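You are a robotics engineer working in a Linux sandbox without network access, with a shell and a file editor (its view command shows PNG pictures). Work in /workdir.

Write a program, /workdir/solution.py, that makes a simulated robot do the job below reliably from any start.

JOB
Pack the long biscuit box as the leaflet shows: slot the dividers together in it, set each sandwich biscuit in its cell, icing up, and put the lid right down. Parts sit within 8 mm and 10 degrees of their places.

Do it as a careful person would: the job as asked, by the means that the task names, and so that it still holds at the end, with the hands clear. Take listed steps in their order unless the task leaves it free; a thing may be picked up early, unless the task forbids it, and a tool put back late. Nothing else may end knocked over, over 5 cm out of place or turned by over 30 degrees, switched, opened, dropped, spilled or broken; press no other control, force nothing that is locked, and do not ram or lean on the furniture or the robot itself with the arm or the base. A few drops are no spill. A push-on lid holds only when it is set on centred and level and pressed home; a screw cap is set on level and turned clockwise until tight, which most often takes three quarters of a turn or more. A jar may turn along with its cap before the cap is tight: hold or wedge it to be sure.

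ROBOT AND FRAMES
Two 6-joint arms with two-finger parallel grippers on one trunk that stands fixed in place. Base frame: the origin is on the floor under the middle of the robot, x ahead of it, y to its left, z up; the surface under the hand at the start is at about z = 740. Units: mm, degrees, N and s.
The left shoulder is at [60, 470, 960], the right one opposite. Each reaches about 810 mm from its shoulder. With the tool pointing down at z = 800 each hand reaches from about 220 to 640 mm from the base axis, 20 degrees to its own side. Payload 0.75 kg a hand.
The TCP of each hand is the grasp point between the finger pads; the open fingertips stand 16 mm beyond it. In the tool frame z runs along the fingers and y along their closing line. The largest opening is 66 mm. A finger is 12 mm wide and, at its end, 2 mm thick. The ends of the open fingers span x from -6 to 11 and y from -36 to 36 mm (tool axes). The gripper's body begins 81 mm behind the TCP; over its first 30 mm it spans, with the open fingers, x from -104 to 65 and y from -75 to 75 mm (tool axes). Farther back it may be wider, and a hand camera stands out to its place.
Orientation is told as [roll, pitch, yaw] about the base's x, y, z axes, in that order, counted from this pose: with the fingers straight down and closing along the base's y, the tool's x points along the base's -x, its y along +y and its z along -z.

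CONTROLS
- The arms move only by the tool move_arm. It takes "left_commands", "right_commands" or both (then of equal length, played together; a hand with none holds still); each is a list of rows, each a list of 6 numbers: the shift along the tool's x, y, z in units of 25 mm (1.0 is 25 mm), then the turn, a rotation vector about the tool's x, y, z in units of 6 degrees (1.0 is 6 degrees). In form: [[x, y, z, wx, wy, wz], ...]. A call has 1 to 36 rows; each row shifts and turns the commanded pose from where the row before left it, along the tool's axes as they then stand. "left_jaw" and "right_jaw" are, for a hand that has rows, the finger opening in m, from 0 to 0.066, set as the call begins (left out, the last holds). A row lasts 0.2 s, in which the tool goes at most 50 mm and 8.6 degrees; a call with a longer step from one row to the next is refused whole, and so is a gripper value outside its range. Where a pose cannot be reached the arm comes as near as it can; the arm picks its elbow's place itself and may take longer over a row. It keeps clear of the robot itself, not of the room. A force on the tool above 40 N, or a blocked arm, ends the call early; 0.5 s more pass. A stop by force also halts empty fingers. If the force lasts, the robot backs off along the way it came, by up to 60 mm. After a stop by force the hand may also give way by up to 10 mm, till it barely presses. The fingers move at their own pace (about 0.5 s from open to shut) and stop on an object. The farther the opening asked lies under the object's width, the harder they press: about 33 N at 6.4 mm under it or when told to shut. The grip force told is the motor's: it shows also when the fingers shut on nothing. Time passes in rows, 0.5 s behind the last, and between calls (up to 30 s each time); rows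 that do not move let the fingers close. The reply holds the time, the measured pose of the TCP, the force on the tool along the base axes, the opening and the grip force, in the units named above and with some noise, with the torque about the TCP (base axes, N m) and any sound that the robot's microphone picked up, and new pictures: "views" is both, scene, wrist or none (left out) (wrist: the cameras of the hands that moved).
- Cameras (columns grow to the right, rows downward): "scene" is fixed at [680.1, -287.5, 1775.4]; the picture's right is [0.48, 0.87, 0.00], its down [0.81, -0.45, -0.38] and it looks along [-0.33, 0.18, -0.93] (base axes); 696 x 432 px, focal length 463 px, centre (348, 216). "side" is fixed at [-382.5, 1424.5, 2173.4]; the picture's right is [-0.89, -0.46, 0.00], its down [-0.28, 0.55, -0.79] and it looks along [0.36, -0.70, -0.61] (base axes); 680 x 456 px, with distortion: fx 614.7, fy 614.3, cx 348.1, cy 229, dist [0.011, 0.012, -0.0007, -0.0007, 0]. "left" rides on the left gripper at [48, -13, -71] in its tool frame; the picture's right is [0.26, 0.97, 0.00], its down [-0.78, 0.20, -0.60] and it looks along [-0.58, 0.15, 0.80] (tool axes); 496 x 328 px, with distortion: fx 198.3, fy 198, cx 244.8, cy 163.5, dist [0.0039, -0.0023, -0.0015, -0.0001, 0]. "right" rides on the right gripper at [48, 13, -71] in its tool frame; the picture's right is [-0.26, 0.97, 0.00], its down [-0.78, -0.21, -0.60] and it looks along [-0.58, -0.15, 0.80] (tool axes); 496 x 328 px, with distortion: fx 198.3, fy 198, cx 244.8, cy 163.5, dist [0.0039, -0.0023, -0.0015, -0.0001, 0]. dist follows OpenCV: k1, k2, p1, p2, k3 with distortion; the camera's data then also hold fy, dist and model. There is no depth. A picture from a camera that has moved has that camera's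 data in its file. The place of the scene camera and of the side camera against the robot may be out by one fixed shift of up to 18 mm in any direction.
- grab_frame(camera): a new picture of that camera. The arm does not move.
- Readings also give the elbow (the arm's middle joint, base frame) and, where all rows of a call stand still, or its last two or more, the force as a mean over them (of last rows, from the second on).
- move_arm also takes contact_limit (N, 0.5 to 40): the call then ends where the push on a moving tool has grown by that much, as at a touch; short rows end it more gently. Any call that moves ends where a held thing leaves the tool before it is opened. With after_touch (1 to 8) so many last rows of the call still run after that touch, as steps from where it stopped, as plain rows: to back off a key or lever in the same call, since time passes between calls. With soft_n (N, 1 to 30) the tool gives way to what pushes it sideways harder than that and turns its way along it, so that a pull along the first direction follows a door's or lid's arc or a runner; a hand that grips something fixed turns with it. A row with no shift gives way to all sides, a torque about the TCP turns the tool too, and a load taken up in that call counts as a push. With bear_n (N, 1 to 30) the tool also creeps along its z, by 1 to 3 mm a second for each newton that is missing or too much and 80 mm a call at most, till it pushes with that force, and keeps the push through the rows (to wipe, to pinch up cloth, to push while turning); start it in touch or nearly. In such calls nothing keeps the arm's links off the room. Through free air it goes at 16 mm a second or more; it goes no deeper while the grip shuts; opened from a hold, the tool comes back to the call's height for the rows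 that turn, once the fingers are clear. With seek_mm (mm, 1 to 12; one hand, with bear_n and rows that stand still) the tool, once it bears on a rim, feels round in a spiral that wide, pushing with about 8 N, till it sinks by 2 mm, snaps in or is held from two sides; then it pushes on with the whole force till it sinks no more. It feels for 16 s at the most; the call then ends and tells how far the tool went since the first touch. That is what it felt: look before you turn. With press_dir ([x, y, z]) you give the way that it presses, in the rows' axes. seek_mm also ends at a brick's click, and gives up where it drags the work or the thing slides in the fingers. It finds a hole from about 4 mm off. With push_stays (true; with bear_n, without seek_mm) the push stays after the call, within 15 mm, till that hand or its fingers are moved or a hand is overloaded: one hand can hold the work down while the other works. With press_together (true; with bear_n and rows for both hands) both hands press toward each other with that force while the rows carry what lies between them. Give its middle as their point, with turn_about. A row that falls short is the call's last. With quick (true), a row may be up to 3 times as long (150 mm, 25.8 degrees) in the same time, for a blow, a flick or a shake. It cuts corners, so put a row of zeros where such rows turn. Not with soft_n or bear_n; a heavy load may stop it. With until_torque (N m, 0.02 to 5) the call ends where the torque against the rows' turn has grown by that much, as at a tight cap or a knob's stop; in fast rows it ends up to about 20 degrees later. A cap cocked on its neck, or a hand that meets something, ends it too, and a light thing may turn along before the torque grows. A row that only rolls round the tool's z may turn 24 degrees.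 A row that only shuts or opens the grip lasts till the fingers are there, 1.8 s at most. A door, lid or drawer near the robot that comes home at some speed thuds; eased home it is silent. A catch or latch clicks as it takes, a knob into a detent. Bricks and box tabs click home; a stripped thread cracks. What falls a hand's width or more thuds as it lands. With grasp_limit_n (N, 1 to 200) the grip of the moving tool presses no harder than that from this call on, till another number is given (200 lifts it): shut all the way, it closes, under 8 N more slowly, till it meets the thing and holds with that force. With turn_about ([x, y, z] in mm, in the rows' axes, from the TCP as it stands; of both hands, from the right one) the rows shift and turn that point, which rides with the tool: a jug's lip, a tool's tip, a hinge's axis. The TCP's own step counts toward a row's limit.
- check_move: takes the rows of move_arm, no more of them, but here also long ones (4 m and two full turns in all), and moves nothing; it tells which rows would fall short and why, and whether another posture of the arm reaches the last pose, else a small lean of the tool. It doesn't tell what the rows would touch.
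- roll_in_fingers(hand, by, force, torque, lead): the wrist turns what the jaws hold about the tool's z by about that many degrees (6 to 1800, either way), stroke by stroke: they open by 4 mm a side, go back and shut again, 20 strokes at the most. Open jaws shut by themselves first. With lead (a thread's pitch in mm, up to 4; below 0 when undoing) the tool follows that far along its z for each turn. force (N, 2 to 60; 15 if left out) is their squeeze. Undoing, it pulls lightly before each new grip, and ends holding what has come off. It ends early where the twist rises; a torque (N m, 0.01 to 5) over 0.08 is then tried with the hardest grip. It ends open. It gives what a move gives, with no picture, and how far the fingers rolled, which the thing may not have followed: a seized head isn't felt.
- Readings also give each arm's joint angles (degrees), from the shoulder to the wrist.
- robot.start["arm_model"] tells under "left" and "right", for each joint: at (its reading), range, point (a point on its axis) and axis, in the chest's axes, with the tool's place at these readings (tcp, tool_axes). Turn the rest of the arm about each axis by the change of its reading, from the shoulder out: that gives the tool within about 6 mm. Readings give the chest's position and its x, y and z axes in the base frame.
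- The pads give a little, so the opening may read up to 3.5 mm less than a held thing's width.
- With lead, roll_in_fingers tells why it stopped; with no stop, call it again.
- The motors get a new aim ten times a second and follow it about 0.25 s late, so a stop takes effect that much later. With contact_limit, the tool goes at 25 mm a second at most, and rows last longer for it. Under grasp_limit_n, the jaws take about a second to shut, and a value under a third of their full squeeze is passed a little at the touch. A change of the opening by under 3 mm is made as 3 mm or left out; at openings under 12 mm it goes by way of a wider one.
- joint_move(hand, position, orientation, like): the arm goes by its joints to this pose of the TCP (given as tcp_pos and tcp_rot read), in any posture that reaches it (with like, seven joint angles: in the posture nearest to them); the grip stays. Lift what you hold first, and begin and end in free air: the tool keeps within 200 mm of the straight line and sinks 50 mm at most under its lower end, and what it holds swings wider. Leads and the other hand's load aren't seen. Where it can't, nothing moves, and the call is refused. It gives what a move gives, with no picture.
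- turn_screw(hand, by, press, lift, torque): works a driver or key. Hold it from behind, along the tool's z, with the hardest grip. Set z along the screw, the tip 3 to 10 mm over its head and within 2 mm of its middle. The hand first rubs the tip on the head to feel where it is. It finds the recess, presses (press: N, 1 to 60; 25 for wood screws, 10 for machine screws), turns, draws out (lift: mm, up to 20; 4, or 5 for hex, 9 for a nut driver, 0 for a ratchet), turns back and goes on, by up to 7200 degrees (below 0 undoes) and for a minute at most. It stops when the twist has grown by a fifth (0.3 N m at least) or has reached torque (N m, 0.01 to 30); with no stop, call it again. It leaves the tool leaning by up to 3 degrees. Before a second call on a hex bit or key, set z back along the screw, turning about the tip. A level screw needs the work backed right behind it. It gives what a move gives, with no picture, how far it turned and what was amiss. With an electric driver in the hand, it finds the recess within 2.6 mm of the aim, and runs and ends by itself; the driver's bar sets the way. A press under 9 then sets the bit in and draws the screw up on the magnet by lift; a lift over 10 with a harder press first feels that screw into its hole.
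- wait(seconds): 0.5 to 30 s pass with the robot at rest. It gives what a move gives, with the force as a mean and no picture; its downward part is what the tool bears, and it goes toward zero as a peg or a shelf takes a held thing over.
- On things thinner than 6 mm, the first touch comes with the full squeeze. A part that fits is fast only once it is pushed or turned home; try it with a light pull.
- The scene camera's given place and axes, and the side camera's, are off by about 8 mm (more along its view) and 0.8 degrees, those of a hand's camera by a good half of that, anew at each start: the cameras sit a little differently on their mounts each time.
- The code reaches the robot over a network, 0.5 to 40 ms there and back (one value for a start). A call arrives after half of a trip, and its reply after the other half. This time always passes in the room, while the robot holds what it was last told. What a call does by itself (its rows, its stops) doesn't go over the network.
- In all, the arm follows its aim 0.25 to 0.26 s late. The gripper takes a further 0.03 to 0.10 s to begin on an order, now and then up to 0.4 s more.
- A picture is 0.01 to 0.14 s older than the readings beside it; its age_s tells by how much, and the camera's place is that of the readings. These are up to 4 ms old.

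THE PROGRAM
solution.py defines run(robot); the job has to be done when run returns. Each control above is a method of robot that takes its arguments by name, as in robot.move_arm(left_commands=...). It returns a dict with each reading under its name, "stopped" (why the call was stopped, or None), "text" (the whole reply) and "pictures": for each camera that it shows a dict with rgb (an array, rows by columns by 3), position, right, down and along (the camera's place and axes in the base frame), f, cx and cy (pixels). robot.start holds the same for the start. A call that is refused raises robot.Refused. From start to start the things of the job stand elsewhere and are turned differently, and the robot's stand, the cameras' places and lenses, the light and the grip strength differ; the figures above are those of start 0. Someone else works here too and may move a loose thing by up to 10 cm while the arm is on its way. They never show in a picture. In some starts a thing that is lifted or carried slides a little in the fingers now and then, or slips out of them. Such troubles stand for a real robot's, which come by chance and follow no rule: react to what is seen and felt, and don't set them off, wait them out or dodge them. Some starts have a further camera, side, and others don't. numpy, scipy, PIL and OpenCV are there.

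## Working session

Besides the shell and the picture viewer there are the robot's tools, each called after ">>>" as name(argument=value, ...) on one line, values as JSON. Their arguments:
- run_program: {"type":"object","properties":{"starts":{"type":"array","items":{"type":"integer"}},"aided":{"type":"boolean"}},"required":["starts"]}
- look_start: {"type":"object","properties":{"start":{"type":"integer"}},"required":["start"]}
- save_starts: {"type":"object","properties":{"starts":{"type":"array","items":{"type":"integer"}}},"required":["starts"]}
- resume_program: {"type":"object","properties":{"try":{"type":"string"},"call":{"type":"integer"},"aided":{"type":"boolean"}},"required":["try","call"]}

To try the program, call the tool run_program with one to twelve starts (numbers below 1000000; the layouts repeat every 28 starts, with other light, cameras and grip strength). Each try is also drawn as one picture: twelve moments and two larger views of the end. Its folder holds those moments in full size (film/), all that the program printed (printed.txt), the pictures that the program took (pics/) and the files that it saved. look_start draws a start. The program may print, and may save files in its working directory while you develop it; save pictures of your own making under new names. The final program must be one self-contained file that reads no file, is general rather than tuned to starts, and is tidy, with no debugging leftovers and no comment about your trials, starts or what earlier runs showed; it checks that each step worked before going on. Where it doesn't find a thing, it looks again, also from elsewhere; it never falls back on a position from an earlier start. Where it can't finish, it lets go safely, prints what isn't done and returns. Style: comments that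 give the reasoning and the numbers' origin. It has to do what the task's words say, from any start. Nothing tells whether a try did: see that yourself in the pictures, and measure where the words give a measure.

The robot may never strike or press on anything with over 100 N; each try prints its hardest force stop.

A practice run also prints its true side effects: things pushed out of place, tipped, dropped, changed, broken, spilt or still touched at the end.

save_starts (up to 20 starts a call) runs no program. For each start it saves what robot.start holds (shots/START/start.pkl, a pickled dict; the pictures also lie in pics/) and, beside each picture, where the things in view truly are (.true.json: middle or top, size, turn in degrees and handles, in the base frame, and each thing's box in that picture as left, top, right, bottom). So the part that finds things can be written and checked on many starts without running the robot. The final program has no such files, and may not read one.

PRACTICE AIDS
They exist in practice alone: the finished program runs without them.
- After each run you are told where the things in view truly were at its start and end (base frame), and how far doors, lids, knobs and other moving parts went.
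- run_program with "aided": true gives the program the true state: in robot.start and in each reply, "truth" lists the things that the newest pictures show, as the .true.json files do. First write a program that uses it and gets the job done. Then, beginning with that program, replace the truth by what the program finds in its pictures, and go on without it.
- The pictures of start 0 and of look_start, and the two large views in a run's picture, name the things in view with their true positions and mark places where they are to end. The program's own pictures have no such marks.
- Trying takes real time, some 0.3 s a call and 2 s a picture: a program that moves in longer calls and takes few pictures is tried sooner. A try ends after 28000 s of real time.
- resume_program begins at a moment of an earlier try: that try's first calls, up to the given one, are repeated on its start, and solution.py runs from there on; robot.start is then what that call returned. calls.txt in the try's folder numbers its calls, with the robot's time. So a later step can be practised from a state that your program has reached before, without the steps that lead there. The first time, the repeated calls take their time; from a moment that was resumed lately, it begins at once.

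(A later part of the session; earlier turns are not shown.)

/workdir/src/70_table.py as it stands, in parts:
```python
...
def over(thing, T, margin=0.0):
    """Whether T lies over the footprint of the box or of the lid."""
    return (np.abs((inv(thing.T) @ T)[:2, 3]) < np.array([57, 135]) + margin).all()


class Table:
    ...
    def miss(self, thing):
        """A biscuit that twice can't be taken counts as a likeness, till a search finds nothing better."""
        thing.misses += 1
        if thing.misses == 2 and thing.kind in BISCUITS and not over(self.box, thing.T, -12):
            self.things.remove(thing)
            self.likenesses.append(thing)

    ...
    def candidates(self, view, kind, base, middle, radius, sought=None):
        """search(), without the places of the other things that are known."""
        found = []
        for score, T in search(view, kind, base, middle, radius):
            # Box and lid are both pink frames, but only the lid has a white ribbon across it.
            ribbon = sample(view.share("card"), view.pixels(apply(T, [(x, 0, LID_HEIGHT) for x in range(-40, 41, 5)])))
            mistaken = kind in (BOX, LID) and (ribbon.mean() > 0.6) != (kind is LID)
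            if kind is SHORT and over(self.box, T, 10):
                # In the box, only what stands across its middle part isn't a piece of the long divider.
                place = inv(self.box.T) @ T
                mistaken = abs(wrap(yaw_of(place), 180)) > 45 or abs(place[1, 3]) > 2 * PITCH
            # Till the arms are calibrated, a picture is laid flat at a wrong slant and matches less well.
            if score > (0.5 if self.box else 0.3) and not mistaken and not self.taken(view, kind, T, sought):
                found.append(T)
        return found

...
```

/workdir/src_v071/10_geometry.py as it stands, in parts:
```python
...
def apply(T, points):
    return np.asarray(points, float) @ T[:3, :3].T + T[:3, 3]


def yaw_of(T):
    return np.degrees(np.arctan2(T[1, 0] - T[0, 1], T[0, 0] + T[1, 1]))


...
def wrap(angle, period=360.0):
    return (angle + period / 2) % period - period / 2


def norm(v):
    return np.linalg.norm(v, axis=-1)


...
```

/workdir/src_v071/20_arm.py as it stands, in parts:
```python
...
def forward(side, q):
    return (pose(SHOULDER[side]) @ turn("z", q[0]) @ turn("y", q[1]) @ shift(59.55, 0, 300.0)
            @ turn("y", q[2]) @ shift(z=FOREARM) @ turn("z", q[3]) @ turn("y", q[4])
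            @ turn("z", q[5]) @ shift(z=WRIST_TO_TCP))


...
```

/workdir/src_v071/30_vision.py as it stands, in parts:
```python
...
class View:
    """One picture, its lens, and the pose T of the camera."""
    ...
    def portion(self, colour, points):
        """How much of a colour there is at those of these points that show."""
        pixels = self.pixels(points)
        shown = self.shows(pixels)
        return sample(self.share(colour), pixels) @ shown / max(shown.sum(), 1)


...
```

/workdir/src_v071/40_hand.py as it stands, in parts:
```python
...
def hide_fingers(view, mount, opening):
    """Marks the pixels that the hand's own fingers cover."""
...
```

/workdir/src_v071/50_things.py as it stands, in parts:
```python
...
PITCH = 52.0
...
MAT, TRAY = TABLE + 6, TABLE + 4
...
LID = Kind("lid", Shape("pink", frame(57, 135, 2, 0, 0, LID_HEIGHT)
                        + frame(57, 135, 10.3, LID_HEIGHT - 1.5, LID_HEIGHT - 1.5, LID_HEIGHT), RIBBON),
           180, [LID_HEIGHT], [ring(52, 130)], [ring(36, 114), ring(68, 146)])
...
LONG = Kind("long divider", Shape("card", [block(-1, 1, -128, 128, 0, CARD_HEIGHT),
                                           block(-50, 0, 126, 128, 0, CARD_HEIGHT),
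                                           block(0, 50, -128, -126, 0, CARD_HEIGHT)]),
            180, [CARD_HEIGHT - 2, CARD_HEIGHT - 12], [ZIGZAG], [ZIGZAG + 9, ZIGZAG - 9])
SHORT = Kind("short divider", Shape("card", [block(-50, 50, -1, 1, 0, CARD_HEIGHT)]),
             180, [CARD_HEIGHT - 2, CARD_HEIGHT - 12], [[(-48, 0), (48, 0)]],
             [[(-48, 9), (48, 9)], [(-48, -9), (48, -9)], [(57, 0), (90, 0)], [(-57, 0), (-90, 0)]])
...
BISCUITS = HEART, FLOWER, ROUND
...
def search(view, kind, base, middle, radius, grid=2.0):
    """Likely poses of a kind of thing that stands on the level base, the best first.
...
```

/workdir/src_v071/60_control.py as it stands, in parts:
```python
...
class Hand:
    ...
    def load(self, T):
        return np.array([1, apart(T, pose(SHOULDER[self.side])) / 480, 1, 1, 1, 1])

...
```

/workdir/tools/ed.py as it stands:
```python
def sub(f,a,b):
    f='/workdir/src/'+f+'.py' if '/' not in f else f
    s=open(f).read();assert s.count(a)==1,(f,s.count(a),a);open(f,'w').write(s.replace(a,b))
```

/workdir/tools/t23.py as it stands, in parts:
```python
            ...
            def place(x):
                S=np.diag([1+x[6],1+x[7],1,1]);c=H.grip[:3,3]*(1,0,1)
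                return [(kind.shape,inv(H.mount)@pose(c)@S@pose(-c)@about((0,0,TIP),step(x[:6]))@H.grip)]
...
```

View /tmp/m239.png

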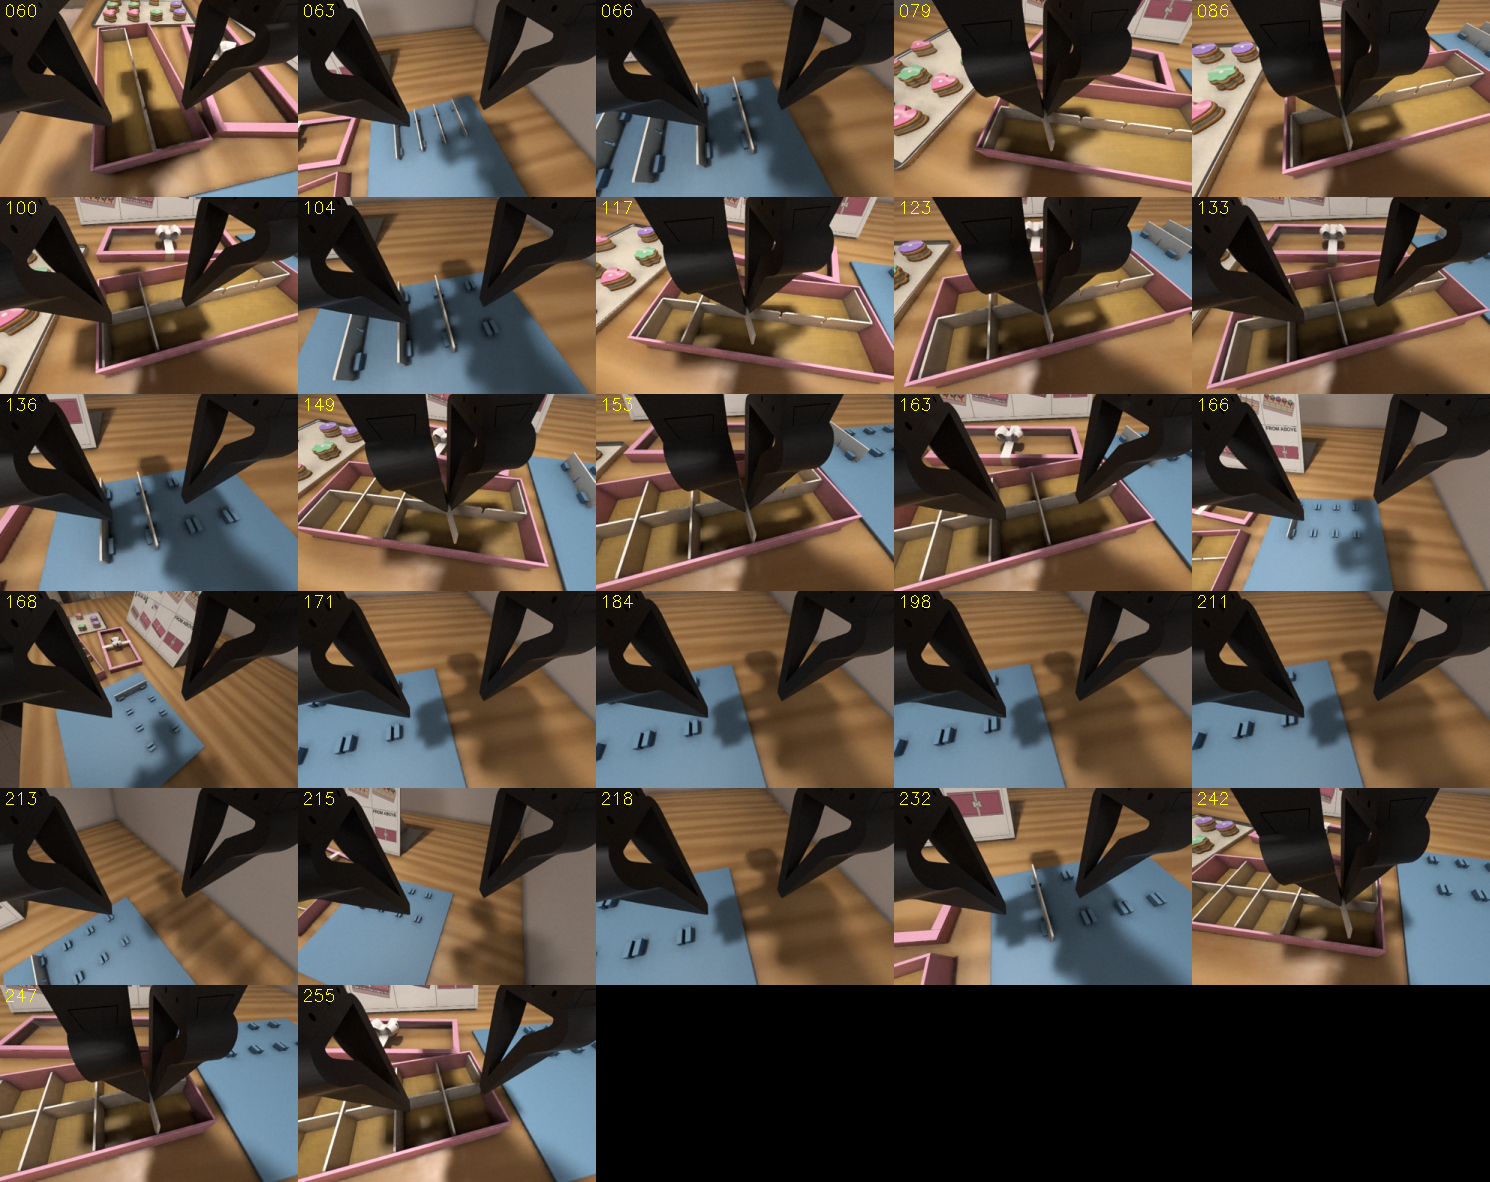

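```bash
cd /workdir && cat > tools/t60.py <<'E'
import glob,json,pickle,sys,numpy as np,cv2
from multiprocessing import Pool
exec(''.join(open(f).read() for f in sorted(glob.glob('/workdir/src/*.py'))))
FL=[(x,y,0) for x in range(-45,46,10) for y in (-9,9)]
def one(r):
    s=int(r.split('start')[-1]);out=[]
    true=[np.array(t['centre'][:2]) for t in json.load(open(f'/workdir/shots/{s%28}/pics/000_scene.true.json'))['things'] if t['name']=='short divider']
    if len(true)<4: return out
    D=pickle.load(open(r+'/dbg.pkl','rb'))
    for i,L in enumerate(D['looks'][:50]):
        if L['side']!='right' or L['held'] or L['mount'] is None or i<9: continue
        p=dict(L['picture']);p['rgb']=cv2.imdecode(p['rgb'],1)
        v=View(p);v.T=forward('right',L['q']+L['offset'])@L['mount'];hide_fingers(v,L['mount'],L['opening'])
        if v.T[1,3]>-260: continue
        for sc,T in search(v,SHORT,MAT,np.mean(true,axis=0),200):
            if sc>0.4:
                d=min(norm(T[:2,3]-t) for t in true)
                out.append((r[-12:],i,round(float(sc),2),round(d),round(float(v.portion('wood',apply(T,FL))),2),T[:2,3].round().tolist()))
    return out
if __name__=='__main__':
    rs=[r for r in sorted(glob.glob('/workdir/runs/0[67][0-9]_start*')) if glob.glob(r+'/dbg.pkl') and int(r.split('/')[-1][:3])>=66]
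    R=sum(Pool(4).map(one,rs),[])
    real=[r for r in R if r[3]<20];ph=[r for r in R if r[3]>=20]
    print(len(real),'real; wood share',np.percentile([r[4] for r in real],[50,90,99,100]))
    print(sorted(real,key=lambda r:-r[4])[:4])
    print(len(ph),'others')
    for r in sorted(ph,key=lambda r:-r[2])[:25]: print(r)
E
timeout 550 python3 tools/t60.py; python3 - <<'E'
import glob,json,numpy as np,cv2
exec(''.join(open(f).read() for f in sorted(glob.glob('/workdir/src/*.py'))))
FL=[(x,y,0) for x in range(-45,46,10) for y in (-9,9)]
for n in ('168','171','184','215','218','232'):
    p=json.load(open(f'/workdir/runs/071_start239/pics/{n}_right.json'));p['rgb']=cv2.imread(f'/workdir/runs/071_start239/pics/{n}_right.png')[...,::-1]
    try: v=View(p)
    except Exception as e: print(e,p.keys());break
    print(n,[(round(float(s),2),T[:2,3].round().tolist(),round(float(v.portion('wood',apply(T,FL))),2)) for s,T in search(v,SHORT,MAT,(470,-500),200) if s>.35])
E
```

```text
607 real; wood share [0.   0.   0.   0.01]
[('068_start213', 20, 0.96, 1, 0.01, [500.0, -396.0]), ('066_start118', 9, 0.85, 9, 0.0, [475.0, -509.0]), ('066_start118', 14, 0.77, 7, 0.0, [471.0, -505.0]), ('066_start118', 14, 0.75, 11, 0.0, [477.0, -455.0])]
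691 others
('068_start222', 9, 1.0, 144, 0.0, [400.0, -429.0])
('068_start222', 9, 1.0, 143, 0.0, [398.0, -473.0])
('069_start222', 9, 1.0, 144, 0.0, [400.0, -433.0])
('069_start222', 9, 1.0, 143, 0.0, [398.0, -481.0])
('066_start210', 23, 0.99, 37, 0.0, [426.0, -270.0])
('066_start211', 11, 0.99, 129, 0.0, [346.0, -435.0])
('068_start213', 23, 0.99, 27, 0.0, [486.0, -298.0])
('068_start220', 9, 0.99, 137, 0.0, [370.0, -374.0])
('069_start220', 9, 0.99, 137, 0.0, [370.0, -374.0])
('070_start220', 9, 0.99, 138, 0.0, [370.0, -372.0])
('070_start225', 9, 0.99, 135, 0.0, [384.0, -338.0])
('070_start225', 9, 0.99, 134, 0.0, [378.0, -368.0])
('070_start228', 14, 0.99, 80, 0.0, [474.0, -394.0])
('070_start228', 15, 0.99, 79, 0.0, [476.0, -410.0])
('070_start228', 15, 0.99, 83, 0.0, [474.0, -370.0])
('066_start123', 9, 0.98, 127, 0.0, [419.0, -532.0])
('066_start123', 10, 0.98, 128, 0.0, [419.0, -528.0])
('066_start134', 14, 0.98, 128, 0.0, [372.0, -366.0])
('068_start212', 9, 0.98, 136, 0.0, [407.0, -448.0])
('068_start217', 9, 0.98, 132, 0.0, [416.0, -408.0])
('068_start217', 9, 0.98, 132, 0.0, [418.0, -374.0])
('068_start217', 9, 0.98, 130, 0.0, [420.0, -342.0])
('068_start219', 9, 0.98, 161, 0.0, [377.0, -488.0])
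('068_start220', 9, 0.98, 138, 0.0, [376.0, -318.0])
('069_start219', 9, 0.98, 161, 0.0, [377.0, -488.0])
168 [(0.81, [486.0, -600.0], 0.5), (0.81, [440.0, -604.0], 0.38), (0.6, [470.0, -396.0], 0.0), (0.4, [620.0, -334.0], 0.79), (0.38, [530.0, -498.0], 0.0)]
171 [(0.83, [580.0, -410.0], 0.23), (0.62, [468.0, -606.0], 0.5)]
184 [(0.82, [570.0, -418.0], 0.28), (0.56, [464.0, -606.0], 0.5), (0.51, [400.0, -612.0], 0.5)]
215 [(0.82, [484.0, -610.0], 0.5), (0.41, [640.0, -300.0], 0.47)]
218 [(0.83, [582.0, -420.0], 0.31), (0.79, [474.0, -608.0], 0.5)]
232 [(1.0, [478.0, -392.0], 0.0), (0.39, [488.0, -300.0], 0.37), (0.35, [610.0, -330.0], 0.96)]
```

```bash
cd /workdir && python3 - <<'E'
exec(open('/workdir/tools/ed.py').read())
sub('70_table','''                mistaken = abs(wrap(yaw_of(place), 180)) > 45 or abs(place[1, 3]) > 2 * PITCH
''','''                mistaken = abs(wrap(yaw_of(place), 180)) > 45 or abs(place[1, 3]) > 2 * PITCH
            elif kind is SHORT:
                # The blue mat's edge blends with the wood into a grey line, but a card has mat on both sides.
                mistaken = view.portion("wood", apply(T, list(itertools.product(range(-45, 46, 10), (-9, 9), [0])))) > 0.2
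''')
sub('70_table','''        """A biscuit that twice can't be taken counts as a likeness, till a search finds nothing better."""
        thing.misses += 1
        if thing.misses == 2 and thing.kind in BISCUITS and not over(self.box, thing.T, -12):
''','''        """A small thing that twice can't be taken counts as a likeness, till a search finds nothing better."""
        thing.misses += 1
        if thing.misses == 2 and thing.kind not in (LONG, LID) and not over(self.box, thing.T, -12):
''')
sub('70_table','''                mistaken = view.portion("wood", apply(T, list(itertools.product(range(-45, 46, 10), (-9, 9), [0])))) > 0.2
''','''                beside = [(x, y, 0) for x in range(-45, 46, 10) for y in (-9, 9)]
                mistaken = view.portion("wood", apply(T, beside)) > 0.2
''')
E
awk 'length>120' src/*.py | wc -l; tools/build.sh src/*.py tools/debug.py; sed -n 118,145p src/70_table.py; python3 - <<'E'
import cv2,numpy as np,glob
ims=[]
for s in range(235,247):
    f=sorted(glob.glob(f'/workdir/runs/071_start{s}/pics/*_[lr]*.png'))[-1]
    im=cv2.resize(cv2.imread(f)[::-1,::-1],None,fx=.75,fy=.75,interpolation=cv2.INTER_AREA);cv2.putText(im,str(s),(4,16),0,.55,(0,255,255),1);ims.append(im)
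cv2.imwrite('/tmp/lids071.png',np.vstack([np.hstack(ims[i:i+4]) for i in range(0,12,4)]))
E
```

```text
0
1751 solution.py
            T = turn("z", yaw + turned) @ turn("y", -lean) @ DOWN @ pose((-48, 0, 71) - distance * ray)
            options.append(((turned / 45) ** 2 + (lean / 20) ** 2, T))
        cost, T = easiest(hand, options, pose(point), lift=0)
        if np.isfinite(cost):
            self.travel(hand, pose(point) @ T)
            return hand.look()

    def taken(self, view, kind, T, sought=None):
        """Whether a thing of this kind, or a mere likeness of one, is already known where T shows.
        One picture tells little of the distance, so all along the line of sight counts."""
        def sight(place):
            return apply(place, (0, 0, kind.levels[0])) - view.T[:3, 3]

        return any(norm(np.cross(sight(other.T), sight(T))) < 20 * norm(sight(T))
                   for other in self.things + self.likenesses if other.kind is kind and other is not sought)

    def candidates(self, view, kind, base, middle, radius, sought=None):
        """search(), without the places of the other things that are known."""
        found = []
        for score, T in search(view, kind, base, middle, radius):
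            # Box and lid are both pink frames, but only the lid has a white ribbon across it.
            ribbon = sample(view.share("card"), view.pixels(apply(T, [(x, 0, LID_HEIGHT) for x in range(-40, 41, 5)])))
            mistaken = kind in (BOX, LID) and (ribbon.mean() > 0.6) != (kind is LID)
            if kind is SHORT and over(self.box, T, 10):
                # In the box, only what stands across its middle part isn't a piece of the long divider.
                place = inv(self.box.T) @ T
                mistaken = abs(wrap(yaw_of(place), 180)) > 45 or abs(place[1, 3]) > 2 * PITCH
            elif kind is SHORT:
```

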